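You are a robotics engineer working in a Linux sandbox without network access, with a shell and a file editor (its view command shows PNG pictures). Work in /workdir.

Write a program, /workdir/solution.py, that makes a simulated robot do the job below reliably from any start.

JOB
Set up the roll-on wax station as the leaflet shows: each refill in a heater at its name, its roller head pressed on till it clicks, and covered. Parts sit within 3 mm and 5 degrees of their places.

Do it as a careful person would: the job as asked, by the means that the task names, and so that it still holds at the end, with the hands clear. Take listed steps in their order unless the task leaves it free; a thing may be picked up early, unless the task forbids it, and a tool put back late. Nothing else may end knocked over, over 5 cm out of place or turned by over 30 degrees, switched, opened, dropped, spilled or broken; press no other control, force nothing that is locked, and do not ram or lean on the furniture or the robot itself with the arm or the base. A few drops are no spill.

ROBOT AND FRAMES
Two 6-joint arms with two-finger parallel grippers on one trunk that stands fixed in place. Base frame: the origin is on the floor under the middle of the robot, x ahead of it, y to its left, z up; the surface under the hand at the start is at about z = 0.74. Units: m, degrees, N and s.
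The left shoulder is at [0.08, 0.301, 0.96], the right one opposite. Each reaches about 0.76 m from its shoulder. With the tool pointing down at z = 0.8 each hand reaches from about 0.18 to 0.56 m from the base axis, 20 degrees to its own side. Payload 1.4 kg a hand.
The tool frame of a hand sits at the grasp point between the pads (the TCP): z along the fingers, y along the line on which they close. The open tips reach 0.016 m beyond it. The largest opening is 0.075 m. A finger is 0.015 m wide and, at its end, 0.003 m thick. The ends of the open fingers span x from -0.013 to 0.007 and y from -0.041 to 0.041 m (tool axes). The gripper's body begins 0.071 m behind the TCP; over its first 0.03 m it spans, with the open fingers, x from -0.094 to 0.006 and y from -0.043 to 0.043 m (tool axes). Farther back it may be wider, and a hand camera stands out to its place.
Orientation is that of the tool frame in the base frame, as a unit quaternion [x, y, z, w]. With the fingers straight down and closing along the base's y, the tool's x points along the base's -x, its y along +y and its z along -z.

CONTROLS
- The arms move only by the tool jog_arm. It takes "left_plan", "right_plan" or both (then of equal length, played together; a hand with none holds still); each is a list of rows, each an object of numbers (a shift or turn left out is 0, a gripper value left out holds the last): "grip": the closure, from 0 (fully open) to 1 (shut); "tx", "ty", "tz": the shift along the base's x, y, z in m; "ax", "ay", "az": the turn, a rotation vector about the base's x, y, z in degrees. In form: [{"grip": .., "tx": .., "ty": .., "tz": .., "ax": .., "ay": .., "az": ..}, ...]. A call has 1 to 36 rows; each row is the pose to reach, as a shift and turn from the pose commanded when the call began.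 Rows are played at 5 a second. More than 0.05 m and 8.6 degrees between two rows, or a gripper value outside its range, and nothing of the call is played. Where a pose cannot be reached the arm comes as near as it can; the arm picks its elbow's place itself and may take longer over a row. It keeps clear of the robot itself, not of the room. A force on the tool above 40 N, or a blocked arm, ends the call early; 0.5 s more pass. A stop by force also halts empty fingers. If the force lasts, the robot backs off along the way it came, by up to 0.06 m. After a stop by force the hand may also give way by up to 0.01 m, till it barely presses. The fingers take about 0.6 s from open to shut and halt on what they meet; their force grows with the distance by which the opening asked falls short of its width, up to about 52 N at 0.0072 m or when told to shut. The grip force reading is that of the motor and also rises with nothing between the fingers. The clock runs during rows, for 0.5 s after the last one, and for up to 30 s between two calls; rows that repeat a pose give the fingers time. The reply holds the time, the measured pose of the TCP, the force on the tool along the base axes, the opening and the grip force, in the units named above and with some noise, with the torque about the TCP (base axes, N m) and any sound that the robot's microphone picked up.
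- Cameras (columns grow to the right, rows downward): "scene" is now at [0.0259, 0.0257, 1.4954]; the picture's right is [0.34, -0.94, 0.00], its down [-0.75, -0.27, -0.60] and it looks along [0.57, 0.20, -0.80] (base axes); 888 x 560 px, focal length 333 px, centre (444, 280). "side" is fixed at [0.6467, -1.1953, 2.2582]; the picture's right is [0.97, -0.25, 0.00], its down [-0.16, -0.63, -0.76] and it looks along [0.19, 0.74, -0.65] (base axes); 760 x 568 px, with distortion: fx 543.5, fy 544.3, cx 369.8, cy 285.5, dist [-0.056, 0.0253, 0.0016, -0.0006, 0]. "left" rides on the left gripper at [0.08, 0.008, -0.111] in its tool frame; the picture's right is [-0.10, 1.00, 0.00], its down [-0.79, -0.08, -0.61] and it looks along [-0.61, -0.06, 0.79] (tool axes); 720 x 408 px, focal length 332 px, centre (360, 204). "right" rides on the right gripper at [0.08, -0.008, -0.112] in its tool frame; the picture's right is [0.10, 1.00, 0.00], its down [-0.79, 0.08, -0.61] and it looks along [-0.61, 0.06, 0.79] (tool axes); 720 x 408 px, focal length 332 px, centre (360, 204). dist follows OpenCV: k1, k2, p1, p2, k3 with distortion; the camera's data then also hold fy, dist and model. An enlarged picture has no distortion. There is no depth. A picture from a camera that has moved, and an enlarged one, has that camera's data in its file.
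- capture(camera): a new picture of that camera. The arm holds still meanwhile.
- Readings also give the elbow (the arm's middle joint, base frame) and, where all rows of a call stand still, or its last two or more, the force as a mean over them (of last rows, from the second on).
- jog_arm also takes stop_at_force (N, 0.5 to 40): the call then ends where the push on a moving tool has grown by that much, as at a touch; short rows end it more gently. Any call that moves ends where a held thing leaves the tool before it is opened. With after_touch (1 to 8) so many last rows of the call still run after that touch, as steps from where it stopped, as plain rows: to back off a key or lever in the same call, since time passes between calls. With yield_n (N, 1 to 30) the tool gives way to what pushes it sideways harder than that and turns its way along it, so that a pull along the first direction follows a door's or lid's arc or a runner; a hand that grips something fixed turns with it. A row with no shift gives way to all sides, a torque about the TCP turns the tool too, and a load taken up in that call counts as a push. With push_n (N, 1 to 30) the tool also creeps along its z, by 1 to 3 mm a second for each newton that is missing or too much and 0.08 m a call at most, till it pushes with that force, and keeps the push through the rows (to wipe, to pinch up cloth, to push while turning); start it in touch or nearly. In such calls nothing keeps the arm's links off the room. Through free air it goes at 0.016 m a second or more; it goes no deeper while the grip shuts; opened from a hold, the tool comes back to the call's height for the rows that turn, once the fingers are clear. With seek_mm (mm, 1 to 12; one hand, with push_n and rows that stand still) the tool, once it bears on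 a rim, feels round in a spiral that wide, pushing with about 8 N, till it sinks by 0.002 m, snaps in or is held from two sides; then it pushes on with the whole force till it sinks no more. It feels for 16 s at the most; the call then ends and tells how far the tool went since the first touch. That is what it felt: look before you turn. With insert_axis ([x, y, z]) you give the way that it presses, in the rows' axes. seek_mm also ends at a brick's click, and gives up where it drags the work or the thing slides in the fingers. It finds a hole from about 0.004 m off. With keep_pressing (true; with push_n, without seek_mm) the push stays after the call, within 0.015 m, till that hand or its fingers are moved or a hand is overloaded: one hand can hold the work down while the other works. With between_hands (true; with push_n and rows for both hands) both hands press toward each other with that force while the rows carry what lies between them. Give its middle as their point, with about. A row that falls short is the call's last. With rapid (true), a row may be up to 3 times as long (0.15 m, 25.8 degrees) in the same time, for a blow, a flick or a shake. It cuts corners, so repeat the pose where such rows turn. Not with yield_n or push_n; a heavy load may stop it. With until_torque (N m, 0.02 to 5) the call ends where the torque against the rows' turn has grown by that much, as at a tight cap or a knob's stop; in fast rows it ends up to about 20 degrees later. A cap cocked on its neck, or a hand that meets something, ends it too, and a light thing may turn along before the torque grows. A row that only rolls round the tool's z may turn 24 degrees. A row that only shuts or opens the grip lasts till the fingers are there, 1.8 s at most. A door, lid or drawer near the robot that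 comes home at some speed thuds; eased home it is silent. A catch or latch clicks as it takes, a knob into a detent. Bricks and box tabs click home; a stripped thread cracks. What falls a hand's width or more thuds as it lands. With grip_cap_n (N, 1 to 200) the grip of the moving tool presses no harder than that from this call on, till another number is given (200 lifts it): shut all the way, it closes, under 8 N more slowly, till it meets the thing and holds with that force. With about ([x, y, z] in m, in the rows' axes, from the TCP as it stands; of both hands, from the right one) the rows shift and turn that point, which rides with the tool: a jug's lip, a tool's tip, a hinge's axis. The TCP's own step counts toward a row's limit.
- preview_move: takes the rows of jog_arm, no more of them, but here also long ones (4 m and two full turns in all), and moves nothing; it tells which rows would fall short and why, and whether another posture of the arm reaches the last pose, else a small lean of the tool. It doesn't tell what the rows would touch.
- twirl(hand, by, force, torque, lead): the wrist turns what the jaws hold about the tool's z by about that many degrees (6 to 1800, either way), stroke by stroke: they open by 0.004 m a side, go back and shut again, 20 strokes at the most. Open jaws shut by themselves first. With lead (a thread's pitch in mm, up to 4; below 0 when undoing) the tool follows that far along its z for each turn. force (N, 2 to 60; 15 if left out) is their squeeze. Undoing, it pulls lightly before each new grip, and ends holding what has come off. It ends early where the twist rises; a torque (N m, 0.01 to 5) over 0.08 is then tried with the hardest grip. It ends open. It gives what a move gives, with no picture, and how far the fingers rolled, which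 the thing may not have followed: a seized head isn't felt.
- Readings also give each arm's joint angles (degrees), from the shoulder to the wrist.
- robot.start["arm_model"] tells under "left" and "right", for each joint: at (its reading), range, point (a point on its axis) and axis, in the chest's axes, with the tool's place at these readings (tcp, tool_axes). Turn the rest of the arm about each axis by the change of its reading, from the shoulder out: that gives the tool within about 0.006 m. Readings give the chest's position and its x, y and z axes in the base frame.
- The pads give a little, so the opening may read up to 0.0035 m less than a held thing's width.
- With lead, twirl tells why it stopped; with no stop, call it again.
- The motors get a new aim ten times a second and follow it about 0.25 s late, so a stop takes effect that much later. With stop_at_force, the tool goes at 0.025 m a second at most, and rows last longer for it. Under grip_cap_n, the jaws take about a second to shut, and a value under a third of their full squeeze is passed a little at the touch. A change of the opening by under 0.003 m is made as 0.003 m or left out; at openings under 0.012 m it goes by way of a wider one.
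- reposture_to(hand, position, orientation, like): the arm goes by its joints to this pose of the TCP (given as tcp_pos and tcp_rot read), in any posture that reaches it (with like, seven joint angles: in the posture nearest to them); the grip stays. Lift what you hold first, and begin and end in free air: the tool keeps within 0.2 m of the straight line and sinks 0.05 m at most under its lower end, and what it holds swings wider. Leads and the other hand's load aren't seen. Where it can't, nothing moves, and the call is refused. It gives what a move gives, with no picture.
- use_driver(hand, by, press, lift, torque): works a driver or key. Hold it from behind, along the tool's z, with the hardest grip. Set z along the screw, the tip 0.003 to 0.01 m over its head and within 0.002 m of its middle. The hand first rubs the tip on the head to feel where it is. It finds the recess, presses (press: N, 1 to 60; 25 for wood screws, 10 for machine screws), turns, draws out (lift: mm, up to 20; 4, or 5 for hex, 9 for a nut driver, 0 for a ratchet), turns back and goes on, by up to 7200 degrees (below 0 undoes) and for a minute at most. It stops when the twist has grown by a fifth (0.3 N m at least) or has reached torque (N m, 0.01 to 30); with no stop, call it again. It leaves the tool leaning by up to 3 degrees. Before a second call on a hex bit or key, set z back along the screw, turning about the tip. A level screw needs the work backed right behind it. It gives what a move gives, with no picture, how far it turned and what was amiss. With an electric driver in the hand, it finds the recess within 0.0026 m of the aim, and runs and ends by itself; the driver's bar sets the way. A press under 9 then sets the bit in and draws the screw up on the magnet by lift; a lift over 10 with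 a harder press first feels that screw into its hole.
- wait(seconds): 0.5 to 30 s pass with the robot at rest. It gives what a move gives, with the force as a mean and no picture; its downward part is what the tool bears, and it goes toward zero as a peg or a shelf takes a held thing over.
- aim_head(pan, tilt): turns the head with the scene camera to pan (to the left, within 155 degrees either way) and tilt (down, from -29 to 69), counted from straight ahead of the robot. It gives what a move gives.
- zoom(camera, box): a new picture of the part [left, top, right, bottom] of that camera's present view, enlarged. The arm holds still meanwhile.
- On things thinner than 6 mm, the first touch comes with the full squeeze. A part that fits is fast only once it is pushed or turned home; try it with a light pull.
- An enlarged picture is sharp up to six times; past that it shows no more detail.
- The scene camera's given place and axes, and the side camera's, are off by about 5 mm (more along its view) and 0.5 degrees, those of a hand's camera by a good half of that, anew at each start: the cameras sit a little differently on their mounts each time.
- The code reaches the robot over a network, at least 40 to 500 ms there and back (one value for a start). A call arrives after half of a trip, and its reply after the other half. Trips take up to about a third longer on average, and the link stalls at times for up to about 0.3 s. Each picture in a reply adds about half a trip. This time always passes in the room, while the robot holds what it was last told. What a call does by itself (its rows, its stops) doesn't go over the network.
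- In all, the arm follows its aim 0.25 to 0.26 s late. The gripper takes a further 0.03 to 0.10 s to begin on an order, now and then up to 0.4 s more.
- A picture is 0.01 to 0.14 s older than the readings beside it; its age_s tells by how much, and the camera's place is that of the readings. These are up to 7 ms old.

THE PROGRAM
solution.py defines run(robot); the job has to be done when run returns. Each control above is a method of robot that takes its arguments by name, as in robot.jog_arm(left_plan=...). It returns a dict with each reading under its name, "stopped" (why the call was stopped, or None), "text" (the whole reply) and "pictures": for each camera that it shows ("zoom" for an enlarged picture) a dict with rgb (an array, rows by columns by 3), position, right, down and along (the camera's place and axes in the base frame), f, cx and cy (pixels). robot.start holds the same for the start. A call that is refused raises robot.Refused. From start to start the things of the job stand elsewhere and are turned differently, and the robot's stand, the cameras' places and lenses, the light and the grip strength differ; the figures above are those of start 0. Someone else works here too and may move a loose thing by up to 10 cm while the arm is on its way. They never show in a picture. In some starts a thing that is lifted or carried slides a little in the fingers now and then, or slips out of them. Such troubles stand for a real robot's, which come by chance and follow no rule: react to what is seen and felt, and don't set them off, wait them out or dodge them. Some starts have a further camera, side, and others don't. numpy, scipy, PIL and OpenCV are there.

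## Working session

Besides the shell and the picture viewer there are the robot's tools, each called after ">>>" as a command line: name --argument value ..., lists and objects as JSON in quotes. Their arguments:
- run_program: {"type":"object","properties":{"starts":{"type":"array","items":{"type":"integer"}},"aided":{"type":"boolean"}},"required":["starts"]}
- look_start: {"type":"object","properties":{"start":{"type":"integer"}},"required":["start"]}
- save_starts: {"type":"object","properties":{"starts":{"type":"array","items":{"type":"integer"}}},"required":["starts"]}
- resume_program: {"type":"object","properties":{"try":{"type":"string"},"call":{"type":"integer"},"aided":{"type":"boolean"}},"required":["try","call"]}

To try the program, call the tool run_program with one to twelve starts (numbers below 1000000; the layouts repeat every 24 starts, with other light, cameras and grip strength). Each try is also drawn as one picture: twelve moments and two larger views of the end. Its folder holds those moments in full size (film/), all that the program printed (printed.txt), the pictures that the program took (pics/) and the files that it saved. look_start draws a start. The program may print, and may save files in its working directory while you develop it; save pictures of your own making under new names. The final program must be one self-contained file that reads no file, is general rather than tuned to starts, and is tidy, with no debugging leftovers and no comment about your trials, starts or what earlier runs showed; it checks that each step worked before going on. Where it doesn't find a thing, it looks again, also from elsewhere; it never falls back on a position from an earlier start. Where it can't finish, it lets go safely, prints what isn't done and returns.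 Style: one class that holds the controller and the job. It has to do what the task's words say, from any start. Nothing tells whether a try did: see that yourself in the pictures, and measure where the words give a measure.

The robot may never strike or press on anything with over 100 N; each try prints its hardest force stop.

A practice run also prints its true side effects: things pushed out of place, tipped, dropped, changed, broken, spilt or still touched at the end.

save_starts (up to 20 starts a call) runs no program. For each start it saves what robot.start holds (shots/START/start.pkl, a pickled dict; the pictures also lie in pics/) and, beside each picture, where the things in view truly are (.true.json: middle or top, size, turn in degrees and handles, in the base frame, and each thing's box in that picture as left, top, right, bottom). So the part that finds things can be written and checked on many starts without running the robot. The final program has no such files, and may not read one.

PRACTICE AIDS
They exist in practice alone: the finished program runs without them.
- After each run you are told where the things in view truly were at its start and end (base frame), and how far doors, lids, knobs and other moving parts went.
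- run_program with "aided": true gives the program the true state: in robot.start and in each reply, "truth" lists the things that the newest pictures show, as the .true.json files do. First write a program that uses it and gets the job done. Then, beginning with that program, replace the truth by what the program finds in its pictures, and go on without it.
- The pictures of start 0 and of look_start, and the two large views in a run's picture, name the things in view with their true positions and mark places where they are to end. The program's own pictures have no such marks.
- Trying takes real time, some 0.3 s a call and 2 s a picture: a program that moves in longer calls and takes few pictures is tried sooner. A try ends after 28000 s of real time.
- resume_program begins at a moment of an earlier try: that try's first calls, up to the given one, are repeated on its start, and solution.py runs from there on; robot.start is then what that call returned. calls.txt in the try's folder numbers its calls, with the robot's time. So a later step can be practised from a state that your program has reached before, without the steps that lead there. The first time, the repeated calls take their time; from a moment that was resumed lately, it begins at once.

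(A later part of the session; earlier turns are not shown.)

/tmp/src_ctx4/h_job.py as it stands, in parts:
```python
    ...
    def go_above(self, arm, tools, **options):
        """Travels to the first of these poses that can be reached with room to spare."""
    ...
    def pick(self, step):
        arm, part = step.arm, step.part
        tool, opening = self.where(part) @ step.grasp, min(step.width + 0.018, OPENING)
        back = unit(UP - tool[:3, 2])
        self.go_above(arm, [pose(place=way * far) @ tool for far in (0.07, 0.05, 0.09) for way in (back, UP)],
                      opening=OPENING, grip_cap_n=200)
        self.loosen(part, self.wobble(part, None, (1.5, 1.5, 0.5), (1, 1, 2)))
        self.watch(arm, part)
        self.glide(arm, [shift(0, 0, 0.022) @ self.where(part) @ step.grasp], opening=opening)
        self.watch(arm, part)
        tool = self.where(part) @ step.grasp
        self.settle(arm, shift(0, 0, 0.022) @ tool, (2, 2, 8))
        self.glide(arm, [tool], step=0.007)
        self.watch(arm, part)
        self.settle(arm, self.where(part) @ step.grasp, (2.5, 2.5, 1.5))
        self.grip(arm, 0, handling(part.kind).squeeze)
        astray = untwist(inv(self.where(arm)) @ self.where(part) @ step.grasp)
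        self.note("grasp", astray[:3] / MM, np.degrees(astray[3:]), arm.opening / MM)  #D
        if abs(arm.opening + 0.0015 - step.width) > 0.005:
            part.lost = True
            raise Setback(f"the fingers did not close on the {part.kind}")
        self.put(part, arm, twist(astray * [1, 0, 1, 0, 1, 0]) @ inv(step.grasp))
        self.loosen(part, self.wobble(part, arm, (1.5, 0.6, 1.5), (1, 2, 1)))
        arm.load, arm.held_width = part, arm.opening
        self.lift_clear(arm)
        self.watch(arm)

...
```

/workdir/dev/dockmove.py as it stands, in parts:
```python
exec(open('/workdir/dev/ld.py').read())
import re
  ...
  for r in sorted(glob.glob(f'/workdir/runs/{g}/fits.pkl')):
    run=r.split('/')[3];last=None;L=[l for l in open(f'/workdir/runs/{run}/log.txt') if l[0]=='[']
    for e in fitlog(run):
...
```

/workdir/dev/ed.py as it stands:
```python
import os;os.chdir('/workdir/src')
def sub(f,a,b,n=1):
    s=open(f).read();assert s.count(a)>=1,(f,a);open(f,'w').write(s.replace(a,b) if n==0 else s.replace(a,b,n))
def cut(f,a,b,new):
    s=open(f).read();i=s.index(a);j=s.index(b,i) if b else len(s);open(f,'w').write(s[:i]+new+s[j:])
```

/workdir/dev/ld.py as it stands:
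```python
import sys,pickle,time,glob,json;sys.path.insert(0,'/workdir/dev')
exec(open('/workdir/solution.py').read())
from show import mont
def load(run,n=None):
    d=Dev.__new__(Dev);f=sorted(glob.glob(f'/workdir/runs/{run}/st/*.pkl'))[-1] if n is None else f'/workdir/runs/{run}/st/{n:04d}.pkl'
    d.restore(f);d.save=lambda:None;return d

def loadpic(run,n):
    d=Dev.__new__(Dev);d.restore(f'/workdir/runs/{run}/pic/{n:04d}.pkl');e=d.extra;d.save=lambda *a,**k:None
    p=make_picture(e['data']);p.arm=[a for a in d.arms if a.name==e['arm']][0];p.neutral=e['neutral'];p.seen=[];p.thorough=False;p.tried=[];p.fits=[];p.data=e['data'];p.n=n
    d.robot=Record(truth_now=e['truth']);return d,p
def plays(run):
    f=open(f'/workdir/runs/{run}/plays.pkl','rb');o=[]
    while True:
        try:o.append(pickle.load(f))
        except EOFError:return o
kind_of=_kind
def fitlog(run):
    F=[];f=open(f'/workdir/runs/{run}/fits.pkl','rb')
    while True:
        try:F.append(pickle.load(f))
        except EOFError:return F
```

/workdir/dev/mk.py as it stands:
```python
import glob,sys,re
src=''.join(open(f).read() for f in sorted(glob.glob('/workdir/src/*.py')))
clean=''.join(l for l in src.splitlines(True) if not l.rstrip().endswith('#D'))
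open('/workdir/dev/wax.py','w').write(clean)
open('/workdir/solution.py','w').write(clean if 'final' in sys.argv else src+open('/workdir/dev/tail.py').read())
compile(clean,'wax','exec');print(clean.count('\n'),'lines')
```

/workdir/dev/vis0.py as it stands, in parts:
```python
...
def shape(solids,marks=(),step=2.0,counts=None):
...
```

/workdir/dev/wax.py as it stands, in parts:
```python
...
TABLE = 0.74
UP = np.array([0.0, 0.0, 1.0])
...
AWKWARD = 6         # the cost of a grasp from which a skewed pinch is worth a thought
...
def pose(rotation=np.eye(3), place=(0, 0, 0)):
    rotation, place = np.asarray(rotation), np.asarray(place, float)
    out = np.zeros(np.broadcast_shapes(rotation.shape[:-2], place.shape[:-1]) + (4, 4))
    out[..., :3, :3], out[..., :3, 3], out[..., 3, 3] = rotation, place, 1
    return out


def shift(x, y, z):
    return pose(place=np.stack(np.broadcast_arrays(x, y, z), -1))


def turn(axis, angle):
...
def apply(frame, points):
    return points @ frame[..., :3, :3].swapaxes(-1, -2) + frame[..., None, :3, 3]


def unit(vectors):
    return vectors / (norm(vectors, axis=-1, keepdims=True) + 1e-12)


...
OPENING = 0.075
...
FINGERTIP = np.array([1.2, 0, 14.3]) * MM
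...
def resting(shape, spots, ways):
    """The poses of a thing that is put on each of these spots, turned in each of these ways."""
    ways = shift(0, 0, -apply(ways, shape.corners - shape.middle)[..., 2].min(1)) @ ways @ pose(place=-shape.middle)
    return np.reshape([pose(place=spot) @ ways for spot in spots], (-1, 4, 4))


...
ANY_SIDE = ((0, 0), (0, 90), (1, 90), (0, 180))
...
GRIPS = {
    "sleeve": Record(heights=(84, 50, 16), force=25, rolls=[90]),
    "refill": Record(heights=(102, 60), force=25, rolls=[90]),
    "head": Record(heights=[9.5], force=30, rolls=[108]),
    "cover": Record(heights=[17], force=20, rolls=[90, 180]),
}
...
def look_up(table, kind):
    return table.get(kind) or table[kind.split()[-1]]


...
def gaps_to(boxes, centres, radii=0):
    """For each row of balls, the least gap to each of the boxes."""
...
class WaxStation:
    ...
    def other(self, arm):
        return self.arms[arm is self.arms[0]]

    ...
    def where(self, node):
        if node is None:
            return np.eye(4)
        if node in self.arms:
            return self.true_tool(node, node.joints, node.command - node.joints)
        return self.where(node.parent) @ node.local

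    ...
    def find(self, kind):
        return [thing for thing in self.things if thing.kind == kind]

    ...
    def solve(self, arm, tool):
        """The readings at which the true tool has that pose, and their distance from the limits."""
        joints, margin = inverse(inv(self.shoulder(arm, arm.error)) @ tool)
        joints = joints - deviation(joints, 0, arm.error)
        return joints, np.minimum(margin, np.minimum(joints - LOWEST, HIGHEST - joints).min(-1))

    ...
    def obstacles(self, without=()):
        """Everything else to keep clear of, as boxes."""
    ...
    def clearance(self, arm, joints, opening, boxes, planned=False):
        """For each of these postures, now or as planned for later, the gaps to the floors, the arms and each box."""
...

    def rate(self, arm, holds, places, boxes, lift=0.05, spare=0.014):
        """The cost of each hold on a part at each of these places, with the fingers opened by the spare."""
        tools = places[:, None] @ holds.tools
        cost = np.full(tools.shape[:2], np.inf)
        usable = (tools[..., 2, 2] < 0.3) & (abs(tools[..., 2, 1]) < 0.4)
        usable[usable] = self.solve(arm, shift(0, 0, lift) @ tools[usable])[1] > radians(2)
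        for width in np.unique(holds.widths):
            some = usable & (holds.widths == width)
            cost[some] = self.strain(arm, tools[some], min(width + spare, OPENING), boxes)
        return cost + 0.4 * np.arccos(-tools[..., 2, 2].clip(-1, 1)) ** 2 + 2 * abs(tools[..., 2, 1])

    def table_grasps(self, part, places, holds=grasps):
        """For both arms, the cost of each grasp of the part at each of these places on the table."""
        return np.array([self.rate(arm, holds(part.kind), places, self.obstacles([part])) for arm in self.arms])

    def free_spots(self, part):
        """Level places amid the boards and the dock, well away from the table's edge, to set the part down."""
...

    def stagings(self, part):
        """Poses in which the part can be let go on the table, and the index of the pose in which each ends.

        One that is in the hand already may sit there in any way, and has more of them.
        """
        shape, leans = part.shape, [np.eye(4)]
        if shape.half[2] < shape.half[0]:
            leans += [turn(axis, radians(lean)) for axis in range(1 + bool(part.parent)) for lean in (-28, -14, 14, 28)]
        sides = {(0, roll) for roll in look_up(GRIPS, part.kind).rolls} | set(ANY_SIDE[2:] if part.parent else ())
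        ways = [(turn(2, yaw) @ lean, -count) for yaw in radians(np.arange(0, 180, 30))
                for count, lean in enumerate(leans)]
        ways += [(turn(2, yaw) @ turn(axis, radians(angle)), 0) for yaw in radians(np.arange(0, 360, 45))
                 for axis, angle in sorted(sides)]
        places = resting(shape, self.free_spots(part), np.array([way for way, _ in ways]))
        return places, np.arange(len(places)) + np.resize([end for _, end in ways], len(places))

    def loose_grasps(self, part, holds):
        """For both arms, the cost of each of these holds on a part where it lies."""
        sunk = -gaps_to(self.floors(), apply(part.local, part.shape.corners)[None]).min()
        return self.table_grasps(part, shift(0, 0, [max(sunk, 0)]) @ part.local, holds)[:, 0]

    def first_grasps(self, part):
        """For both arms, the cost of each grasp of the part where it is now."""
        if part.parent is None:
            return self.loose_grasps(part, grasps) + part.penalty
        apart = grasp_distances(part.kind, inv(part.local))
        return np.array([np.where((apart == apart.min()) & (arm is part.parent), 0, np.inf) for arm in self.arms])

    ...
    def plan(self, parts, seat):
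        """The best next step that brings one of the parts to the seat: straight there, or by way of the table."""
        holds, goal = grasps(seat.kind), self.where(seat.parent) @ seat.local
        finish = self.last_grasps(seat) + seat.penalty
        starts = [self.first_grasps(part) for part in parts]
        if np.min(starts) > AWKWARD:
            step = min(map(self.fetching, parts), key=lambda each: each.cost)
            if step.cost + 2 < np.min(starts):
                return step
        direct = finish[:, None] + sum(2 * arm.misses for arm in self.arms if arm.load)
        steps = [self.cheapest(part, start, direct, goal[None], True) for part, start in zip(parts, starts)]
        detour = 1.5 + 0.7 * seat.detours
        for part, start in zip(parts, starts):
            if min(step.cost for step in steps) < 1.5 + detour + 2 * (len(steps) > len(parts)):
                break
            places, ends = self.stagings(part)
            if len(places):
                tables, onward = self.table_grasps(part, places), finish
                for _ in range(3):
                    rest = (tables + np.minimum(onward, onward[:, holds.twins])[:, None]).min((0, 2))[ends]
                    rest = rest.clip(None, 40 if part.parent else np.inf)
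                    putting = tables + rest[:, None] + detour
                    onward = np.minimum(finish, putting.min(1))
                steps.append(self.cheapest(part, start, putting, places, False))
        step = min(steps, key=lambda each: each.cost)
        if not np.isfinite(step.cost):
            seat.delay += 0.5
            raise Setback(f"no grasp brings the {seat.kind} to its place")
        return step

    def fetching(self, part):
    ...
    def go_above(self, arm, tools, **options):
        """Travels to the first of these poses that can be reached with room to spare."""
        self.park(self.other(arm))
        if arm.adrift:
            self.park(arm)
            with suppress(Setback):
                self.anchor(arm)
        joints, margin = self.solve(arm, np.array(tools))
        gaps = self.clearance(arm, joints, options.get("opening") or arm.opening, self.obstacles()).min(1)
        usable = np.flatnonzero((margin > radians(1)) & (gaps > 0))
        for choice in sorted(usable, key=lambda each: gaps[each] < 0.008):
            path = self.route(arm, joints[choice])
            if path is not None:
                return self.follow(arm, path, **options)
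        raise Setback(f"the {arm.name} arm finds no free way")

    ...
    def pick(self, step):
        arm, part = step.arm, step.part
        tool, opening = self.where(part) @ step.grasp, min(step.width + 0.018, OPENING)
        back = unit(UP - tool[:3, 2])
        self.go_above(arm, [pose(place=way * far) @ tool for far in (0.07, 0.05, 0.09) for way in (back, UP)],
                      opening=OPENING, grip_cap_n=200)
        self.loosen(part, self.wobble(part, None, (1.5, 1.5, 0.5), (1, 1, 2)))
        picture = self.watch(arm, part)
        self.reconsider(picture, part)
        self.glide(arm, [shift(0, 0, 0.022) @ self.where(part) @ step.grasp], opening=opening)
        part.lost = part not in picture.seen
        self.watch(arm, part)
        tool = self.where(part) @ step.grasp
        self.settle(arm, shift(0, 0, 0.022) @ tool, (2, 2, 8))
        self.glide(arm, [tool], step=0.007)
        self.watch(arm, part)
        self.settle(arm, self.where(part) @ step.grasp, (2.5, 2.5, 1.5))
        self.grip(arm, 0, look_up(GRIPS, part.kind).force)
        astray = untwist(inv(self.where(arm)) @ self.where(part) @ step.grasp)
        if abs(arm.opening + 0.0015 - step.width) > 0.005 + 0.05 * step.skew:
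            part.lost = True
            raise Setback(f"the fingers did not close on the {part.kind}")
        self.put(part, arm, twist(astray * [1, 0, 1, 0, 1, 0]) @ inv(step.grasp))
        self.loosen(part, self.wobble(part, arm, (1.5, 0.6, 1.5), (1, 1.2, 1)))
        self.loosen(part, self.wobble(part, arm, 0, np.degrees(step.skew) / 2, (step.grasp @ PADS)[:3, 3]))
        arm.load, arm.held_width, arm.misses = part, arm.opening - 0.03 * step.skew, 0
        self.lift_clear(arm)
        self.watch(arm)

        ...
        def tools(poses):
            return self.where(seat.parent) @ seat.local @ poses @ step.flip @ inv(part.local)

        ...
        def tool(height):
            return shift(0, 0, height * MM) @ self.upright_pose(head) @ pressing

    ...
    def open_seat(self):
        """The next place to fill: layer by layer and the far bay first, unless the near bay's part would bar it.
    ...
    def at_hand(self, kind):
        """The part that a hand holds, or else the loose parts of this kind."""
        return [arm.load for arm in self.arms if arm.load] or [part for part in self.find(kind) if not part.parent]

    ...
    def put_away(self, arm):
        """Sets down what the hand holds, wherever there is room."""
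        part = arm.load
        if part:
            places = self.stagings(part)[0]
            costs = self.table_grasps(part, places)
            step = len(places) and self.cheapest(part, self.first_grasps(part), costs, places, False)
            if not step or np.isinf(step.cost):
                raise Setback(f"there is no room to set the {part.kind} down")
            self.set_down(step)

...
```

```bash
cd /workdir && nproc; free -g | head -2; grep -n "ANY_SIDE\|LEANING\|lying" src/*.py | cut -c1-200; grep -n "def resting" -A14 src/*.py | cut -c1-160; sed -n 75,168p src/c_shapes.py; ls runs | tr '\n' ' '; ls dev
```

```text
2
               total        used        free      shared  buff/cache   available
Mem:               3           0           3           0           0           3
src/c_shapes.py:62:    lying = [turn(2, radians(yaw)) @ turn(axis, radians(angle)) for axis, angle in rests
src/c_shapes.py:68:                  lying=np.array(lying), clarity=clarity, roughness=roughness,
src/c_shapes.py:74:    rests, up = shape.lying[:, 2, :3], place[2, :3]
src/c_shapes.py:114:ANY_SIDE = ((0, 0), (0, 90), (1, 90), (0, 180))
src/c_shapes.py:115:LEANING = np.array([turn(2, radians(yaw)) @ turn(0, radians(lean)) @ turn(2, radians(roll))
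src/c_shapes.py:128:                    + on_both_faces(ring(44, 5.7, 0, 17.5, 0, 90)), rests=ANY_SIDE, rolls=[180]),
src/c_shapes.py:131:                     [ring(36, 15, 1.3, z) for z in (111.8, 118.6)]], rests=ANY_SIDE[:3]),
src/c_shapes.py:136:                   rests=ANY_SIDE[::2], rolls=[90, 180, 270]),
src/d_picture.py:188:    for lying in turn(2, radians(np.arange(*bounds.yaw, 3))) if len(grid) else ():
src/d_picture.py:189:        seen = (apply(back, grid)[:, None] + points @ (back @ lying)[:3, :3].T).astype("f4")
src/d_picture.py:190:        tangents = (shape.tangents[upper] @ (back @ lying)[:3, :3].T).astype("f4")
src/d_picture.py:195:        found.append((score.max(), pose(place=grid[score.argmax()]) @ lying))
src/d_picture.py:217:    for lying, depth in zip(ways, depths):
src/d_picture.py:218:        view = shift(0, 0, depth) @ pose(eye[:3, :3].T) @ lying @ pose(place=-shape.middle)
src/d_picture.py:230:        found.append((score.max(), pose(place=middle) @ lying @ pose(place=-shape.middle)))
src/e_seeing.py:242:        ways = np.concatenate([thing.shape.lying] + [LEANING] * picture.thorough)
src/g_plan.py:67:        sides = {(0, roll) for roll in look_up(GRIPS, part.kind).rolls} | set(ANY_SIDE[2:] if part.parent else ())
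src/c_shapes.py:78:def resting(shape, spots, ways):
src/c_shapes.py-79-    """The poses of a thing that is put on each of these spots, turned in each of these ways."""
src/c_shapes.py-80-    ways = shift(0, 0, -apply(ways, shape.corners - shape.middle)[..., 2].min(1)) @ ways @ pose(place=-shape.middle)
src/c_shapes.py-81-    return np.reshape([pose(place=spot) @ ways for spot in spots], (-1, 4, 4))
src/c_shapes.py-82-
src/c_shapes.py-83-
src/c_shapes.py-84-def on_both_faces(outline):
src/c_shapes.py-85-    """Stands an outline that was drawn flat on the two wide faces, at its z from the middle."""
src/c_shapes.py-86-    return [outline[:, [0, 2, 1]] * [-side, side, 1] for side in (1, -1)]
src/c_shapes.py-87-
src/c_shapes.py-88-
src/c_shapes.py-89-def head_model(top, roller, clarity=0.85):
src/c_shapes.py-90-    return model([[ring(48.6, 24.6, 2.3, z) for z in (0, 8.2)], [ring(49.2, 25.1, 2.3, z) for z in (8.2, 11.4)],
src/c_shapes.py-91-                  [ring(length, 16.3, 0, z) for length, z in ((40.6, 11.4), (40.6, 16.9), (top, 23.6))],
src/c_shapes.py-92-                  [disc(5.5, x, 0, 24.4)[:, [2, 0, 1]] for x in (-roller / 2, roller / 2)]],
    return np.arccos(min((abs(rests[:, :2]) @ abs(up[:2]) + rests[:, 2] * up[2]).max(), 1))


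def resting(shape, spots, ways):
    """The poses of a thing that is put on each of these spots, turned in each of these ways."""
    ways = shift(0, 0, -apply(ways, shape.corners - shape.middle)[..., 2].min(1)) @ ways @ pose(place=-shape.middle)
    return np.reshape([pose(place=spot) @ ways for spot in spots], (-1, 4, 4))


def on_both_faces(outline):
    """Stands an outline that was drawn flat on the two wide faces, at its z from the middle."""
    return [outline[:, [0, 2, 1]] * [-side, side, 1] for side in (1, -1)]


def head_model(top, roller, clarity=0.85):
    return model([[ring(48.6, 24.6, 2.3, z) for z in (0, 8.2)], [ring(49.2, 25.1, 2.3, z) for z in (8.2, 11.4)],
                  [ring(length, 16.3, 0, z) for length, z in ((40.6, 11.4), (40.6, 16.9), (top, 23.6))],
                  [disc(5.5, x, 0, 24.4)[:, [2, 0, 1]] for x in (-roller / 2, roller / 2)]],
                 [ring(37, 16, 0, 0)[::-1]], 1.2, ((0, 0), (0, 108), (0, 126), (0, 143), (1, 90)), clarity=clarity)


@lru_cache(64)
def finger_model(opening):
    """The two fingers in the tool's frame, and the hulls behind which they and their rails hide things."""
    half = opening / MM / 2
    shape = model([[ring(5.9 - edge, thickness, 0, z, (5.9 + edge) / 2, side * (half + thickness / 2))
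                    for z, edge, thickness in ((-11.6, -26.4, 7.5), (14.3, -3.5, 2.8))] for side in (1, -1)], step=1.0)
    real = shape.points[:, 2] > -11.5 * MM
    shape.points, shape.tangents, shape.normals = shape.points[real], shape.tangents[real], shape.normals[real]
    shape.sharp = np.zeros(real.sum(), bool)
    outline = ((15, -4, 3.5), (-50, -92, 28), (-70, -92, 28))
    shape.hulls = []
    shape.screens = [hull(np.array([(x, side * (half + y), z) for z, edge, thickness in outline for x in (edge, 7)
                                    for y in (0, thickness)]) * MM) for side in (1, -1)]
    shape.screens.append(hull(np.vstack([ring(102, 150, 0, z, -42) for z in (-59, -100)]) * MM))
    return shape


BAYS = (-85, 0, 85)
ANY_SIDE = ((0, 0), (0, 90), (1, 90), (0, 180))
LEANING = np.array([turn(2, radians(yaw)) @ turn(0, radians(lean)) @ turn(2, radians(roll))
                    for yaw in range(0, 360, 8) for lean in range(20, 170, 20) for roll in range(0, 180, 30)])
SHEET = shift(0, 0, 0.002) @ turn(0, radians(63))
SHAPES = {
    "dock": model([[ring(260, 96, 12, z, facets=6) for z in (0, 38)]],
                  [ring(60.5, 36.5, 0, 38, x, 6) for x in BAYS] + [disc(5.5, 38, x - 25, -30, 8) for x in BAYS],
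                  3.0),
    "board": model([[ring(270, 230, 0, z) for z in (0, 8)]], step=5.0,
                   boxes=[box((-0.135, -0.115, -0.05), (0.135, 0.115, 0.008))]),
    "leaflet": model([[apply(SHEET, ring(420, 297, 0, z, 0, 148.5)) for z in (-2, 0)]], step=6.0, roughness=3,
                     boxes=[(SHEET @ shift(0, 0.1485, -0.06), np.array([0.21, 0.1485, 0.06]))]),
    "sleeve": model([[ring(59, 35, 5.8, z, facets=4) for z in (0, 100)]],
                    [ring(50.2, 26.2, 0, 100)] + on_both_faces(ring(13.4, 44, 2.3, 17.5, 0, 59.6, 2))
                    + on_both_faces(ring(44, 5.7, 0, 17.5, 0, 90)), rests=ANY_SIDE, rolls=[180]),
    "refill": model([[ring(49 - 2 * cut, 25 - 2 * cut, 2.5 - cut / 2, z)
                      for cut, z in ((0, 0), (0, 109.4), (0.7, 111.1), (2.4, 111.8))],
                     [ring(36, 15, 1.3, z) for z in (111.8, 118.6)]], rests=ANY_SIDE[:3]),
    "wide head": head_model(39.7, 36, 0.77),
    "medium head": head_model(28, 24),
    "narrow head": head_model(16.6, 12),
    "cover": model([[ring(49, 25, 2.6, z) for z in (0, 23.7)]], [ring(41.5, 17.3, 0, 0)[::-1]], 1.5,
                   rests=ANY_SIDE[::2], rolls=[90, 180, 270]),
}

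# Name: shape, how many there are, and the colour as redness and yellowness (None: white).
KINDS = {
    "dock": ("dock", 1, None),
    "leaflet": ("leaflet", 1, None),
    "board": ("board", 2, (-0.065, -0.07)),
    "honey refill": ("refill", 1, (0.25, 0.6)),
    "rose refill": ("refill", 1, (0.34, 0.0)),
    "aloe refill": ("refill", 1, (-0.3, 0.08)),
    "sleeve": ("sleeve", 3, None),
    "medium head": ("medium head", 1, (0.3, -0.33)),
    "narrow head": ("narrow head", 1, (-0.72, -0.32)),
    "cover": ("cover", 3, (0.08, -0.03)),
    "wide head": ("wide head", 1, None),
}

# The large things, with the x, y and turns within which they are looked for.
FITTINGS = {
    "dock": Record(x=(0.3, 0.72), y=(-0.4, 0.4), yaw=(0, 360)),
    "leaflet": Record(x=(0.58, 0.85), y=(-0.45, 0.45), yaw=(-125, -55)),
    "board": Record(x=(0.3, 0.72), y=(-0.6, 0.6), yaw=(0, 180)),
}

# What makes a match believable: how well the picture backs the model's edges, the share of these that is in view,
# how much better it backs them than lines beside them, and how many edge points that amounts to.
PROOF = {
    "dock": Record(support=0.88, shown=0.75, contrast=-1, merit=0),
    "leaflet": Record(support=0.8, shown=0.45, contrast=-1, merit=0),
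    "board": Record(support=0.72, shown=0.5, contrast=-1, merit=0),
    "sleeve": Record(support=0.78, shown=0.7, contrast=0.33, merit=48),
    "refill": Record(support=0.78, shown=0.7, contrast=0.33, merit=30),
002_start0 004_start0 005_start0 005_start27 006_start0 006_start27 007_start0 008_start0 009_start1 028_start1 028_start10 028_start11 028_start6 028_start8 028_start9 029_start1 029_start24 029_start26 029_start27 029_start29 029_start31 030_start50 030_start51 030_start53 030_start56 030_start57 030_start58 031_start28 031_start30 031_start32 031_start35 032_start33 032_start50 032_start53 032_start56 032_start58 033_start25 033_start34 033_start55 033_start57 034_start48 034_start49 034_start52 034_start81 034_start82 035_start82 036_start82 037_start48 038_start48 039_start49 040_start81 041_start81 042_start54 042_start59 042_start72 042_start74 042_start75 042_start76 043_start76 044_start73 044_start77 044_start78 044_start79 044_start80 044_start83 045_start12 045_start13 045_start14 045_start15 045_start16 045_start17 046_start12 046_start17 046_start36 047_start12 048_start12 049_start12 050_start18 050_start19 050_start20 050_start21 050_start22 050_start23 051_start21 051_start45 051_start69 __pycache__
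bak
bundle.py
bundle2.py
collect_survey.py
depth.py
det.py
dim.json
dockmove.py
drift.py
drops.py
ed.py
final.py
fkfit.py
fkfit2.py
fkfit3.py
fkfit4.py
fr.py
gripview.py
held.py
inhand.py
kinfit.py
lagfit.py
lagfit2.py
ld.py
lib0.py
ls.py
mk.py
mont.py
moved.py
moves.py
off0.py
off1.pkl
off1.py
off2.py
off3.py
off4.py
off5.py
off6.py
off7.py
off8.py
p1.py
p2.py
p3.py
p4.py
p5.py
p6.py
patch_old.py
pl.py
press.py
rate.py
ready.py
recon.py
resume.txt
roll.py
room.py
seen2.py
show.py
skew.py
slide.py
stuck.py
tail.py
tries.py
variants.py
vis0.py
wax.py
x0.py
x1.py
x2.py
x2h.py
x3.py
x4.py
x5.py
x6.py
xl.sh
```

```bash
cd /workdir && cat > dev/chain.py <<'E'
exec(open('/workdir/dev/ld.py').read())
seed=int(sys.argv[1]);N=int(sys.argv[2]);rng=np.random.default_rng(seed)
S=[]
for r in sorted(glob.glob('/workdir/runs/04[46]_*')+glob.glob('/workdir/runs/051_*')):
    for l in open(r+'/log.txt'):
        if '] plan ' in l: S.append((r.split('/')[-1],int(l[1:].split()[0])))
only=[int(x) for x in sys.argv[3:]]
for i in only or range(N):
    rng=np.random.default_rng([seed,i])
    run,n=S[rng.integers(len(S))];d=load(run,n);d.note=lambda *a,**k:None
    if any(a.load for a in d.arms): continue
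    for a in d.arms: a.joints=a.rest.copy();a.command=a.rest.copy()
    seat=d.open_seat();ps=d.at_hand(seat.kind)
    if not ps: continue
    p=ps[rng.integers(len(ps))];p.penalty=np.zeros((2,1));seat.detours=0
    rests={'sleeve':ANY_SIDE,'refill':ANY_SIDE[:3],'cover':ANY_SIDE,'head':((0,0),(0,108),(0,126),(0,143),(1,90))}[p.kind.split()[-1]]
    side=rests[rng.integers(1,len(rests))];old=p.local[:3,3].copy();goal=(d.where(seat.parent)@seat.local)[:3,3]
    for _ in range(200):
        c=old+(goal-old)*rng.random()**2+rng.normal(0,.045,3);c[2]=TABLE
        for b in d.find('board'):
            if (abs(apply(inv(b.local),c[None]))-b.shape.half)[0,:2].max()<0.02: c[2]=TABLE+.008
        P=resting(p.shape,[c],np.array([turn(2,rng.uniform(0,6.3))@turn(side[0],radians(side[1]))]))[0]
        if c[0]>.27 and gaps_to(d.obstacles([p]),apply(P,p.shape.skin)[None]).min()>.001: break
    p.local=P;out=[];t=time.time();res='LOOP'
    room=gaps_to(d.obstacles([p]),apply(P,p.shape.skin)[None]).min()
    for k in range(6):
        try: s=d.plan([p],seat)
        except Setback: res='NOGRASP' if np.isinf(d.first_grasps(p).min()) else 'NOCHAIN';break
        q=s.part;tool=d.where(q)@s.grasp;back=unit(UP-tool[:3,2])
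        T=np.array([pose(place=way*far)@tool for far in (0.07,0.05,0.09,0.11) for way in (back,UP)])
        j,m=d.solve(s.arm,T);g=np.min([d.clearance(s.arm,j,o,d.obstacles()).min(1) for o in (0,.04,.075)],0)
        g=g[m>radians(1)].max(initial=-1)
        out.append('%s%s%s%.1f%s'%('' if q is p else '('+q.kind+')',s.arm.name[0],'P' if s.skew else '',s.cost,'' if g>.008 else ' HOVER%.0f'%(g*1000)))
        if s.final: res='ok';break
        seat.detours+=1;q.local=s.place@s.flip
        if 0.8<q.local[2,2]<.999:
            q.local=resting(q.shape,[np.r_[q.local[:2,3],apply(q.local,q.shape.corners)[:,2].min()]],turn(2,[np.arctan2(q.local[1,0],q.local[0,0])]))[0]
    print(i,res,run,n,p.kind,side,(c[:2]*100).round(),'room %.0f'%(room*1000),' '.join(out),'%.0fs'%(time.time()-t),flush=True)
E
export OMP_NUM_THREADS=1 OPENBLAS_NUM_THREADS=1; (timeout 540 python3 dev/chain.py 1 200 > /tmp/c1.txt 2>&1 &) ; timeout 540 python3 dev/chain.py 2 200 > /tmp/c2.txt 2>&1; sleep 2; cat /tmp/c1.txt /tmp/c2.txt | awk '{print $2}' | sort | uniq -c; grep -v " ok " /tmp/c1.txt /tmp/c2.txt | cut -c6-170; grep HOVER /tmp/c?.txt | cut -c6-170
```

```text
     37 NOCHAIN
      1 NOGRASP
    262 ok
c1.txt:5 NOCHAIN 051_start45 52 sleeve (1, 90) [60.  9.] room 45  3s
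c1.txt:9 NOCHAIN 044_start79 161 aloe refill (1, 90) [ 56. -10.] room 36  2s
c1.txt:21 NOCHAIN 046_start17 290 medium head (1, 90) [33. -7.] room 38  3s
c1.txt:30 NOCHAIN 044_start79 194 rose refill (1, 90) [ 59. -28.] room 24  2s
c1.txt:36 NOCHAIN 044_start77 274 wide head (0, 143) [ 63. -38.] room 102  2s
c1.txt:39 NOCHAIN 051_start45 158 sleeve (1, 90) [34.  5.] room 11  3s
c1.txt:42 NOCHAIN 046_start36 302 narrow head (1, 90) [ 54. -23.] room 10  2s
c1.txt:43 NOCHAIN 044_start83 83 sleeve (1, 90) [50. 23.] room 10  4s
c1.txt:58 NOCHAIN 044_start73 253 narrow head (1, 90) [ 50. -21.] room 81  2s
c1.txt:74 NOCHAIN 046_start36 302 narrow head (1, 90) [ 45. -29.] room 61  2s
c1.txt:77 NOCHAIN 044_start78 157 sleeve (1, 90) [52. 11.] room 49  4s
c1.txt:79 NOCHAIN 044_start79 137 aloe refill (1, 90) [ 63. -45.] room 113  2s
c1.txt:89 NOCHAIN 044_start79 240 honey refill (1, 90) [ 60. -17.] room 70  2s
c1.txt:93 NOCHAIN 044_start73 47 sleeve (0, 180) [61. 34.] room 100  3s
c1.txt:115 NOCHAIN 044_start80 108 sleeve (1, 90) [63. 35.] room 84  4s
c1.txt:119 NOCHAIN 044_start83 112 sleeve (0, 180) [53. 15.] room 13  4s
c1.txt:131 NOCHAIN 051_start69 76 sleeve (1, 90) [46. 17.] room 19  3s
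c1.txt:135 NOCHAIN 051_start45 167 sleeve (1, 90) [56. 10.] room 27  3s
c1.txt:136 NOCHAIN 044_start80 76 sleeve (1, 90) [54. 53.] room 59  4s
c1.txt:141 NOCHAIN 044_start77 228 aloe refill (1, 90) [ 60. -36.] room 1  2s
c1.txt:146 NOCHAIN 044_start79 63 sleeve (0, 180) [56. 34.] room 6  2s
c1.txt:149 NOGRASP 044_start77 444 cover (0, 90) [61.  5.] room 2  4s
c2.txt:1 NOCHAIN 044_start79 265 narrow head (1, 90) [ 42. -20.] room 102  2s
c2.txt:4 NOCHAIN 051_start45 108 sleeve (1, 90) [41. 14.] room 3  3s
c2.txt:6 NOCHAIN 044_start78 253 aloe refill (1, 90) [ 56. -40.] room 32  3s
c2.txt:10 NOCHAIN 051_start21 254 narrow head (1, 90) [ 44. -35.] room 30  2s
c2.txt:16 NOCHAIN 044_start73 78 sleeve (1, 90) [63. 17.] room 31  3s
c2.txt:27 NOCHAIN 046_start36 302 narrow head (1, 90) [ 39. -28.] room 91  2s
c2.txt:30 NOCHAIN 044_start79 143 aloe refill (1, 90) [ 61. -35.] room 9  2s
c2.txt:37 NOCHAIN 051_start69 377 medium head (1, 90) [ 33. -33.] room 18  3s
c2.txt:43 NOCHAIN 044_start78 394 narrow head (1, 90) [ 31. -13.] room 14  4s
c2.txt:71 NOCHAIN 046_start17 56 sleeve (1, 90) [43. 12.] room 10  3s
c2.txt:90 NOCHAIN 046_start17 87 sleeve (0, 180) [55. 48.] room 97  4s
c2.txt:99 NOCHAIN 051_start69 104 sleeve (1, 90) [29. 25.] room 37  3s
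c2.txt:100 NOCHAIN 044_start73 201 rose refill (1, 90) [ 57. -18.] room 51  2s
c2.txt:133 NOCHAIN 046_start17 253 wide head (1, 90) [ 43. -34.] room 54  3s
c2.txt:134 NOCHAIN 044_start73 201 rose refill (1, 90) [ 61. -21.] room 24  2s
c2.txt:148 NOCHAIN 044_start77 293 wide head (1, 90) [ 51. -42.] room 56  2s
c2.txt:13 ok 051_start21 370 wide head (1, 90) [ 31. -40.] room 102 r3.0 HOVER1 0s
c2.txt:58 ok 051_start45 158 sleeve (0, 180) [43. 16.] room 7 l5.1 HOVER-6 l2.9 4s
```

```bash
cd /workdir/src && cat > /tmp/e.py <<'E'
exec(open('/workdir/dev/ed.py').read())
s=open('g_plan.py').read()
a=s.index('    def stagings(');b=s.index('    def loose_grasps(')
s=s[:a]+'''    def stagings(self, part):
        """Poses in which the part can be let go on the table, the index of the pose in which each ends, and its cost.

        Poses on an odd side, or just as the part lies now, cost more.
        """
        shape, leans = part.shape, [np.eye(4)]
        if shape.half[2] < shape.half[0]:
            leans += [turn(axis, radians(lean)) for axis in range(1 + bool(part.parent)) for lean in (-28, -14, 14, 28)]
        usual = [(0, roll) for roll in look_up(GRIPS, part.kind).rolls]
        sides = [(turn(axis, radians(angle)), AWKWARD * ((axis, angle) not in usual))
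                 for axis, angle in sorted({*usual, *ANY_SIDE[2:]})]
        if not part.parent:
            sides.append((pose(part.local[:3, :3]), AWKWARD - 1))
        ways = [(turn(2, yaw) @ lean, -count, 0) for yaw in radians(np.arange(0, 180, 30))
                for count, lean in enumerate(leans)]
        ways += [(turn(2, yaw) @ side, 0, cost) for yaw in radians(np.arange(0, 360, 45)) for side, cost in sides]
        turns, ends, costs = zip(*ways)
        places = resting(shape, self.free_spots(part), np.array(turns))
        return places, np.arange(len(places)) + np.resize(ends, len(places)), np.resize(costs, (len(places), 1))

'''+s[b:]
open('g_plan.py','w').write(s)
sub('g_plan.py','places, ends = self.stagings(part)','places, ends, oddness = self.stagings(part)')
sub('g_plan.py','putting = tables + rest[:, None] + detour','putting = tables + oddness + rest[:, None] + detour')
sub('g_plan.py','''            seat.delay += 0.5
''','''            seat.delay += 0.5
            for part in parts:
                part.lost = not part.parent
''')
sub('g_plan.py','''        usable[usable] = self.solve(arm, shift(0, 0, lift) @ tools[usable])[1] > radians(2)
''','''        usable[usable] = self.solve(arm, (shift(0, 0, lift) @ tools)[usable])[1] > radians(2)
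''')
sub('g_plan.py','''        return np.array([self.rate(arm, holds(part.kind), places, self.obstacles([part])) for arm in self.arms])
''','''        tips = apply(places, holds(part.kind).tools[:, :3] @ np.r_[FINGERTIP, 1])
        depths = apply(places, part.shape.corners)[..., 2].max(1, keepdims=True) - tips[..., 2]
        lifts, boxes = np.maximum(depths + 0.015, 0.05), self.obstacles([part])
        return np.array([self.rate(arm, holds(part.kind), places, boxes, lifts) for arm in self.arms])
''')
sub('g_plan.py','boxes, lift=0.05, spare=0.014','boxes, lift, spare=0.014')
sub('j_run.py','''            places = self.stagings(part)[0]
            costs = self.table_grasps(part, places)
''','''            places, _, oddness = self.stagings(part)
            costs = self.table_grasps(part, places) + oddness
''')
sub('h_job.py','''        gaps = self.clearance(arm, joints, options.get("opening") or arm.opening, self.obstacles()).min(1)
''','''        openings = [arm.opening] if arm.load else np.linspace(0, max(arm.opening, options["opening"]), 4)
        gaps = np.min([self.clearance(arm, joints, opening, self.obstacles()) for opening in openings], (0, 2))
''')
sub('h_job.py','''that can be reached with room to spare."""''','''that can be reached with room to spare, however open the fingers are."""''')
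sub('h_job.py','for far in (0.07, 0.05, 0.09) for way','for far in (0.07, 0.09, 0.06, 0.05) for way')
E
python3 /tmp/e.py; cd ..; python3 dev/mk.py; awk 'length>120' dev/wax.py; grep -n "go_above\|self.rate(" src/*.py | cut -c1-150; sed -i 's/(0.07,0.05,0.09,0.11)/(0.07,0.09,0.06,0.05)/' dev/chain.py
export OMP_NUM_THREADS=1 OPENBLAS_NUM_THREADS=1; (timeout 540 python3 dev/chain.py 1 0 $(grep -v " ok .*[0-9] [0-9]*s$" /tmp/c1.txt | cut -d' ' -f1) > /tmp/d1.txt 2>&1 &) ; timeout 540 python3 dev/chain.py 2 0 13 58 $(grep -v " ok " /tmp/c2.txt | cut -d' ' -f1) > /tmp/d2.txt 2>&1; sleep 60; cat /tmp/d1.txt /tmp/d2.txt | cut -c1-150
```

```text
2011 lines
src/g_plan.py:36:        return np.array([self.rate(arm, holds(part.kind), places, boxes, lifts) for arm in self.arms])
src/g_plan.py:102:            leading = self.rate(arm, holds, ways.reshape(-1, 4, 4), around, 0, 0).reshape(*ways.shape[:2], -1)
src/g_plan.py:103:            ending = self.rate(arm, holds, home @ shift(0, 0, [how.drop * MM]), every, (how.depth - how.drop + 25) * MM)
src/g_plan.py:151:        ends = self.rate(self.arms[hand], hold, places, self.obstacles([part]))[:, 0]
src/h_job.py:3:    def go_above(self, arm, tools, **options):
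src/h_job.py:42:        self.go_above(arm, [pose(place=way * far) @ tool for far in (0.07, 0.09, 0.06, 0.05) for way in (back, UP)],
src/h_job.py:82:        self.go_above(arm, [shift(0, 0, far) @ place @ inv(part.local) for far in (0.05, 0.035)])
src/i_insert.py:19:        self.go_above(arm, upright(how.depth + np.array([35, 25, 18])))
src/i_insert.py:109:        self.go_above(arm, [tool(far) for far in (35, 25, 15)], opening=ASTRIDE, grip_cap_n=200)
5 ok 051_start45 52 sleeve (1, 90) [60.  9.] room 45 l9.8 l3.1 l0.1 14s
9 ok 044_start79 161 aloe refill (1, 90) [ 56. -10.] room 36 r10.1 r1.9 5s
21 ok 046_start17 290 medium head (1, 90) [33. -7.] room 38 r8.3 r1.7 5s
30 ok 044_start79 194 rose refill (1, 90) [ 59. -28.] room 24 r9.1 r2.4 5s
36 ok 044_start77 274 wide head (0, 143) [ 63. -38.] room 102 r11.4 l5.3 l3.0 8s
39 ok 051_start45 158 sleeve (1, 90) [34.  5.] room 11 r8.8 r2.5 8s
42 ok 046_start36 302 narrow head (1, 90) [ 54. -23.] room 10 r9.4 r2.3 3s
43 ok 044_start83 83 sleeve (1, 90) [50. 23.] room 10 l8.0 l1.5 9s
58 ok 044_start73 253 narrow head (1, 90) [ 50. -21.] room 81 r8.2 r1.7 4s
74 ok 046_start36 302 narrow head (1, 90) [ 45. -29.] room 61 r8.4 r1.8 3s
77 ok 044_start78 157 sleeve (1, 90) [52. 11.] room 49 l7.8 l1.3 10s
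79 ok 044_start79 137 aloe refill (1, 90) [ 63. -45.] room 113 r8.7 r1.7 5s
89 ok 044_start79 240 honey refill (1, 90) [ 60. -17.] room 70 r9.5 r3.3 r0.5 10s
93 ok 044_start73 47 sleeve (0, 180) [61. 34.] room 100 l11.0 HOVER-0 r1.6 7s
115 ok 044_start80 108 sleeve (1, 90) [63. 35.] room 84 l8.6 l1.8 9s
119 ok 044_start83 112 sleeve (0, 180) [53. 15.] room 13 l9.8 l1.6 11s
131 ok 051_start69 76 sleeve (1, 90) [46. 17.] room 19 l8.2 l1.4 7s
135 ok 051_start45 167 sleeve (1, 90) [56. 10.] room 27 l9.0 l3.1 r0.2 13s
136 ok 044_start80 76 sleeve (1, 90) [54. 53.] room 59 l8.0 l1.3 8s
141 ok 044_start77 228 aloe refill (1, 90) [ 60. -36.] room 1 r8.8 r2.2 5s
146 ok 044_start79 63 sleeve (0, 180) [56. 34.] room 6 l9.7 HOVER2 l1.6 6s
149 NOGRASP 044_start77 444 cover (0, 90) [61.  5.] room 2  5s
13 ok 051_start21 370 wide head (1, 90) [ 31. -40.] room 102 r3.0 HOVER1 0s
58 ok 051_start45 158 sleeve (0, 180) [43. 16.] room 7 l5.1 l2.9 8s
1 ok 044_start79 265 narrow head (1, 90) [ 42. -20.] room 102 r8.4 r1.9 4s
4 ok 051_start45 108 sleeve (1, 90) [41. 14.] room 3 r9.0 l1.7 8s
6 ok 044_start78 253 aloe refill (1, 90) [ 56. -40.] room 32 r8.8 l3.0 7s
10 ok 051_start21 254 narrow head (1, 90) [ 44. -35.] room 30 r8.2 r1.7 4s
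16 ok 044_start73 78 sleeve (1, 90) [63. 17.] room 31 l8.3 r1.5 8s
27 ok 046_start36 302 narrow head (1, 90) [ 39. -28.] room 91 r8.3 r1.8 3s
30 ok 044_start79 143 aloe refill (1, 90) [ 61. -35.] room 9 r8.9 r1.8 5s
37 ok 051_start69 377 medium head (1, 90) [ 33. -33.] room 18 r8.2 r1.7 4s
43 ok 044_start78 394 narrow head (1, 90) [ 31. -13.] room 14 l8.2 l1.7 6s
71 ok 046_start17 56 sleeve (1, 90) [43. 12.] room 10 l8.6 l2.1 8s
90 ok 046_start17 87 sleeve (0, 180) [55. 48.] room 97 l10.1 l1.7 10s
99 ok 051_start69 104 sleeve (1, 90) [29. 25.] room 37 l8.0 l1.4 7s
100 ok 044_start73 201 rose refill (1, 90) [ 57. -18.] room 51 r8.8 l1.6 5s
133 ok 046_start17 253 wide head (1, 90) [ 43. -34.] room 54 r8.4 r1.9 4s
134 ok 044_start73 201 rose refill (1, 90) [ 61. -21.] room 24 r10.0 r2.7 5s
148 ok 044_start77 293 wide head (1, 90) [ 51. -42.] room 56 r8.4 r1.7 4s
```

```bash
cd /workdir/src && cat > /tmp/e.py <<'E'
exec(open('/workdir/dev/ed.py').read())
sub('g_plan.py','hold, places, self.obstacles([part]))[:, 0]','hold, places, self.obstacles([part]), 0.05)[:, 0]')
sub('h_job.py','''        back = unit(UP - tool[:3, 2])
        self.go_above(arm, [pose(place=way * far) @ tool for far in (0.07, 0.09, 0.06, 0.05) for way in (back, UP)],
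                      opening=OPENING, grip_cap_n=200)
''','''        hovers = [pose(place=way * far) @ tool for far in (0.07, 0.09, 0.06, 0.05, 0.11)
                  for way in (unit(UP - tool[:3, 2]), UP)]
        self.go_above(arm, hovers, opening=OPENING, grip_cap_n=200)
''')
E
python3 /tmp/e.py; cd ..; python3 dev/mk.py; sed -i 's/(0.07,0.09,0.06,0.05)/(0.07,0.09,0.06,0.05,0.11)/' dev/chain.py
export OMP_NUM_THREADS=1 OPENBLAS_NUM_THREADS=1; python3 dev/chain.py 1 0 93 146
cat > dev/replan.py <<'E'
exec(open('/workdir/dev/ld.py').read())
same=tot=0
for r in sys.argv[1:]:
    for l in open(f'/workdir/runs/{r}/log.txt'):
        if '] plan ' not in l: continue
        n=int(l[1:].split()[0]);d=load(r,n);out=[]
        d.note=lambda *a,**k:out.append(' '.join('%.1f'%x if isinstance(x,float) else str(x) for x in a))
        seat=d.open_seat();t=time.time()
        try:s=d.plan(d.at_hand(seat.kind),seat)
        except Setback as e: print(r,n,'FAIL',e);continue
        tot+=1;old=l.split('] ',1)[1].strip()
        if out[-1]==old: same+=1
        else: print(r,n,'\n   ',old,'\n   ',out[-1])
        if not s.arm.load:
            tool=d.where(s.part)@s.grasp;o=d.other(s.arm);o.joints=o.rest.copy()
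            T=np.array([pose(place=way*far)@tool for far in (0.07,0.09,0.06,0.05,0.11) for way in (unit(UP-tool[:3,2]),UP)])
            j,m=d.solve(s.arm,T);g=np.min([d.clearance(s.arm,j,o,d.obstacles()).min(1) for o in (0,.025,.05,.075)],0)
            u=[i for i in range(10) if m[i]>radians(1) and g[i]>.008]
            if not u or u[0]>1 or g[u[0]]<.015: print(r,n,'hover',u[:1],g*1000*(m>radians(1)))
print(same,tot)
E
(python3 dev/replan.py 051_start21 044_start73 044_start77 044_start78 046_start17 > /tmp/r1.txt 2>&1 &); python3 dev/replan.py 046_start12 044_start79 044_start80 044_start83 051_start45 > /tmp/r2.txt 2>&1; sleep 20; cat /tmp/r1.txt /tmp/r2.txt
```

```text
2011 lines
93 ok 044_start73 47 sleeve (0, 180) [61. 34.] room 100 l11.0 r1.6 6s
146 ok 044_start79 63 sleeve (0, 180) [56. 34.] room 6 l9.7 l1.6 6s
051_start21 47 
    plan sleeve [55. 25. 75.] up 1.0 left FINAL cost 0.3 w35 tilt pick 5 put 5 
    plan sleeve [57. 17. 75.] up 1.0 left FINAL cost 0.5 w35 tilt pick 25 put 25
051_start21 56 
    plan sleeve [57. 17. 75.] up 1.0 left FINAL cost 0.5 w35 tilt pick 20 put 20 
    plan sleeve [57. 17. 75.] up 1.0 left FINAL cost 0.5 w35 tilt pick 25 put 25
051_start21 56 hover [0] [  9.4  11.1  29.   31.1  -0.3   1.1 -10.1  -8.9  48.5  51.1]
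051_start21 228 hover [4] [ 0.   0.   0.   0.  34.6  0.  24.7 25.1  0.   0. ]
044_start73 47 hover [1] [ 3.1 11.  23.  31.  -4.   1.  -8.6 -9.  43.  51. ]
044_start73 78 hover [1] [  7.5  10.8  26.6  30.8  -2.    0.8 -11.5  -9.2  45.9  50.8]
044_start77 68 hover [0] [11.4 10.9 29.4 30.9  1.8  0.9 -3.1 -9.1 49.  50.9]
044_start77 228 
    plan aloe refill [ 62. -46.  75.] up 1.0 right FINAL cost 2.1 w49 tilt pick 25 put 25 
    plan aloe refill [ 62. -46.  75.] up 1.0 right FINAL cost 2.2 w49 tilt pick 30 put 30
044_start77 228 hover [2] [  6.7   2.3  25.5  22.3   1.   -2.3  -4.7 -10.8  44.7  42.3]
044_start78 97 hover [0] [ 9.2 10.8 28.6 30.8  2.4  0.8 -6.6 -9.2 48.5 50.8]
044_start78 129 hover [0] [11.2 12.8 30.7 32.8  1.4  2.8 -8.4 -7.2  0.  52.8]
044_start78 253 hover [4] [ 0.   0.   0.   0.  34.5 35.1 24.6 25.1  0.   0. ]
046_start17 56 hover [0] [ 9.3 10.7 28.6 30.7  2.2  0.7 -6.3 -9.3 48.5 50.7]
046_start17 87 hover [0] [10.1 13.6 29.9 33.6  1.9  3.6 -4.5 -6.4 49.9 53.6]
046_start17 92 hover [0] [11.  11.7 30.9 31.7  1.1  1.7 -8.8 -8.3 50.7 51.7]
046_start17 140 hover [1] [-20.2  12.1 -29.4  12.1 -15.5  12.1 -10.9  12.1 -38.6  12.1]
046_start17 460 hover [0] [11.6 32.5  5.6 32.5 14.6 32.5 17.6 32.5  4.2 36.3]
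86 89
044_start79 63 hover [1] [  5.5  10.8  24.4  30.8  -3.7   0.8 -11.1  -9.2  44.1  50.8]
044_start79 90 hover [0] [  8.6  11.   27.9  31.   -1.1   1.  -10.7  -9.    0.    0. ]
044_start79 113 
    plan sleeve [62. 48. 75.] up 1.0 left FINAL cost 0.8 w35 tilt pick 30 put 30 
    plan sleeve [62. 48. 75.] up 1.0 left FINAL cost 0.9 w35 tilt pick 35 put 35
044_start79 137 hover [4] [ 0.   0.   0.   0.  36.2  0.  26.2 26.2  0.   0. ]
044_start79 188 hover [4] [ 0.   0.   0.   0.  29.9 32.5 20.1 22.8  0.   0. ]
044_start79 240 hover [6] [ 0.   0.   0.   0.   0.   0.  24.  24.8  0.   0. ]
044_start79 477 hover [0] [11.4 41.9  2.7 41.9 15.7 41.9 20.1 33.  -6.  41.9]
044_start80 76 hover [0] [  8.5  10.9  27.9  30.9  -1.1   0.9 -10.8  -9.1  47.2  50.9]
044_start80 108 hover [0] [11.4 10.8 31.4 30.6  1.5  0.9 -8.5 -8.9 51.3 50.3]
044_start83 58 hover [0] [  9.5  11.1  29.   31.1  -0.3   1.1 -10.   -8.9  48.6  51.1]
044_start83 83 hover [0] [11.8 12.1 31.7 32.1  1.9  2.1 -8.1 -7.9 51.7 52.1]
051_start45 43 
    plan sleeve [56. 24. 75.] up 1.0 left FINAL cost 0.3 w35 tilt pick 5 put 5 
    plan sleeve [57. 16. 75.] up 1.0 left FINAL cost 0.5 w35 tilt pick 25 put 25
051_start45 52 hover [0] [  9.5  11.1  29.   31.1  -0.3   1.1 -10.1  -8.9  48.5   0. ]
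051_start45 158 
    plan sleeve [41. 27. 85.] up -0.8 left stage [44. 27. 77.] cost 4.3 w59 tilt pick -20 put 30 
    plan sleeve [41. 27. 85.] up -0.8 left stage [44. 27. 77.] cost 4.3 w59 tilt pick -15 put 35
051_start45 223 hover [4] [ 0.   0.   0.   0.  33.8 34.7 23.9 24.7  0.   0. ]
051_start45 251 hover [4] [ 0.   0.   0.   0.  35.2 35.4 25.2 25.4  0.   0. ]
85 88
```

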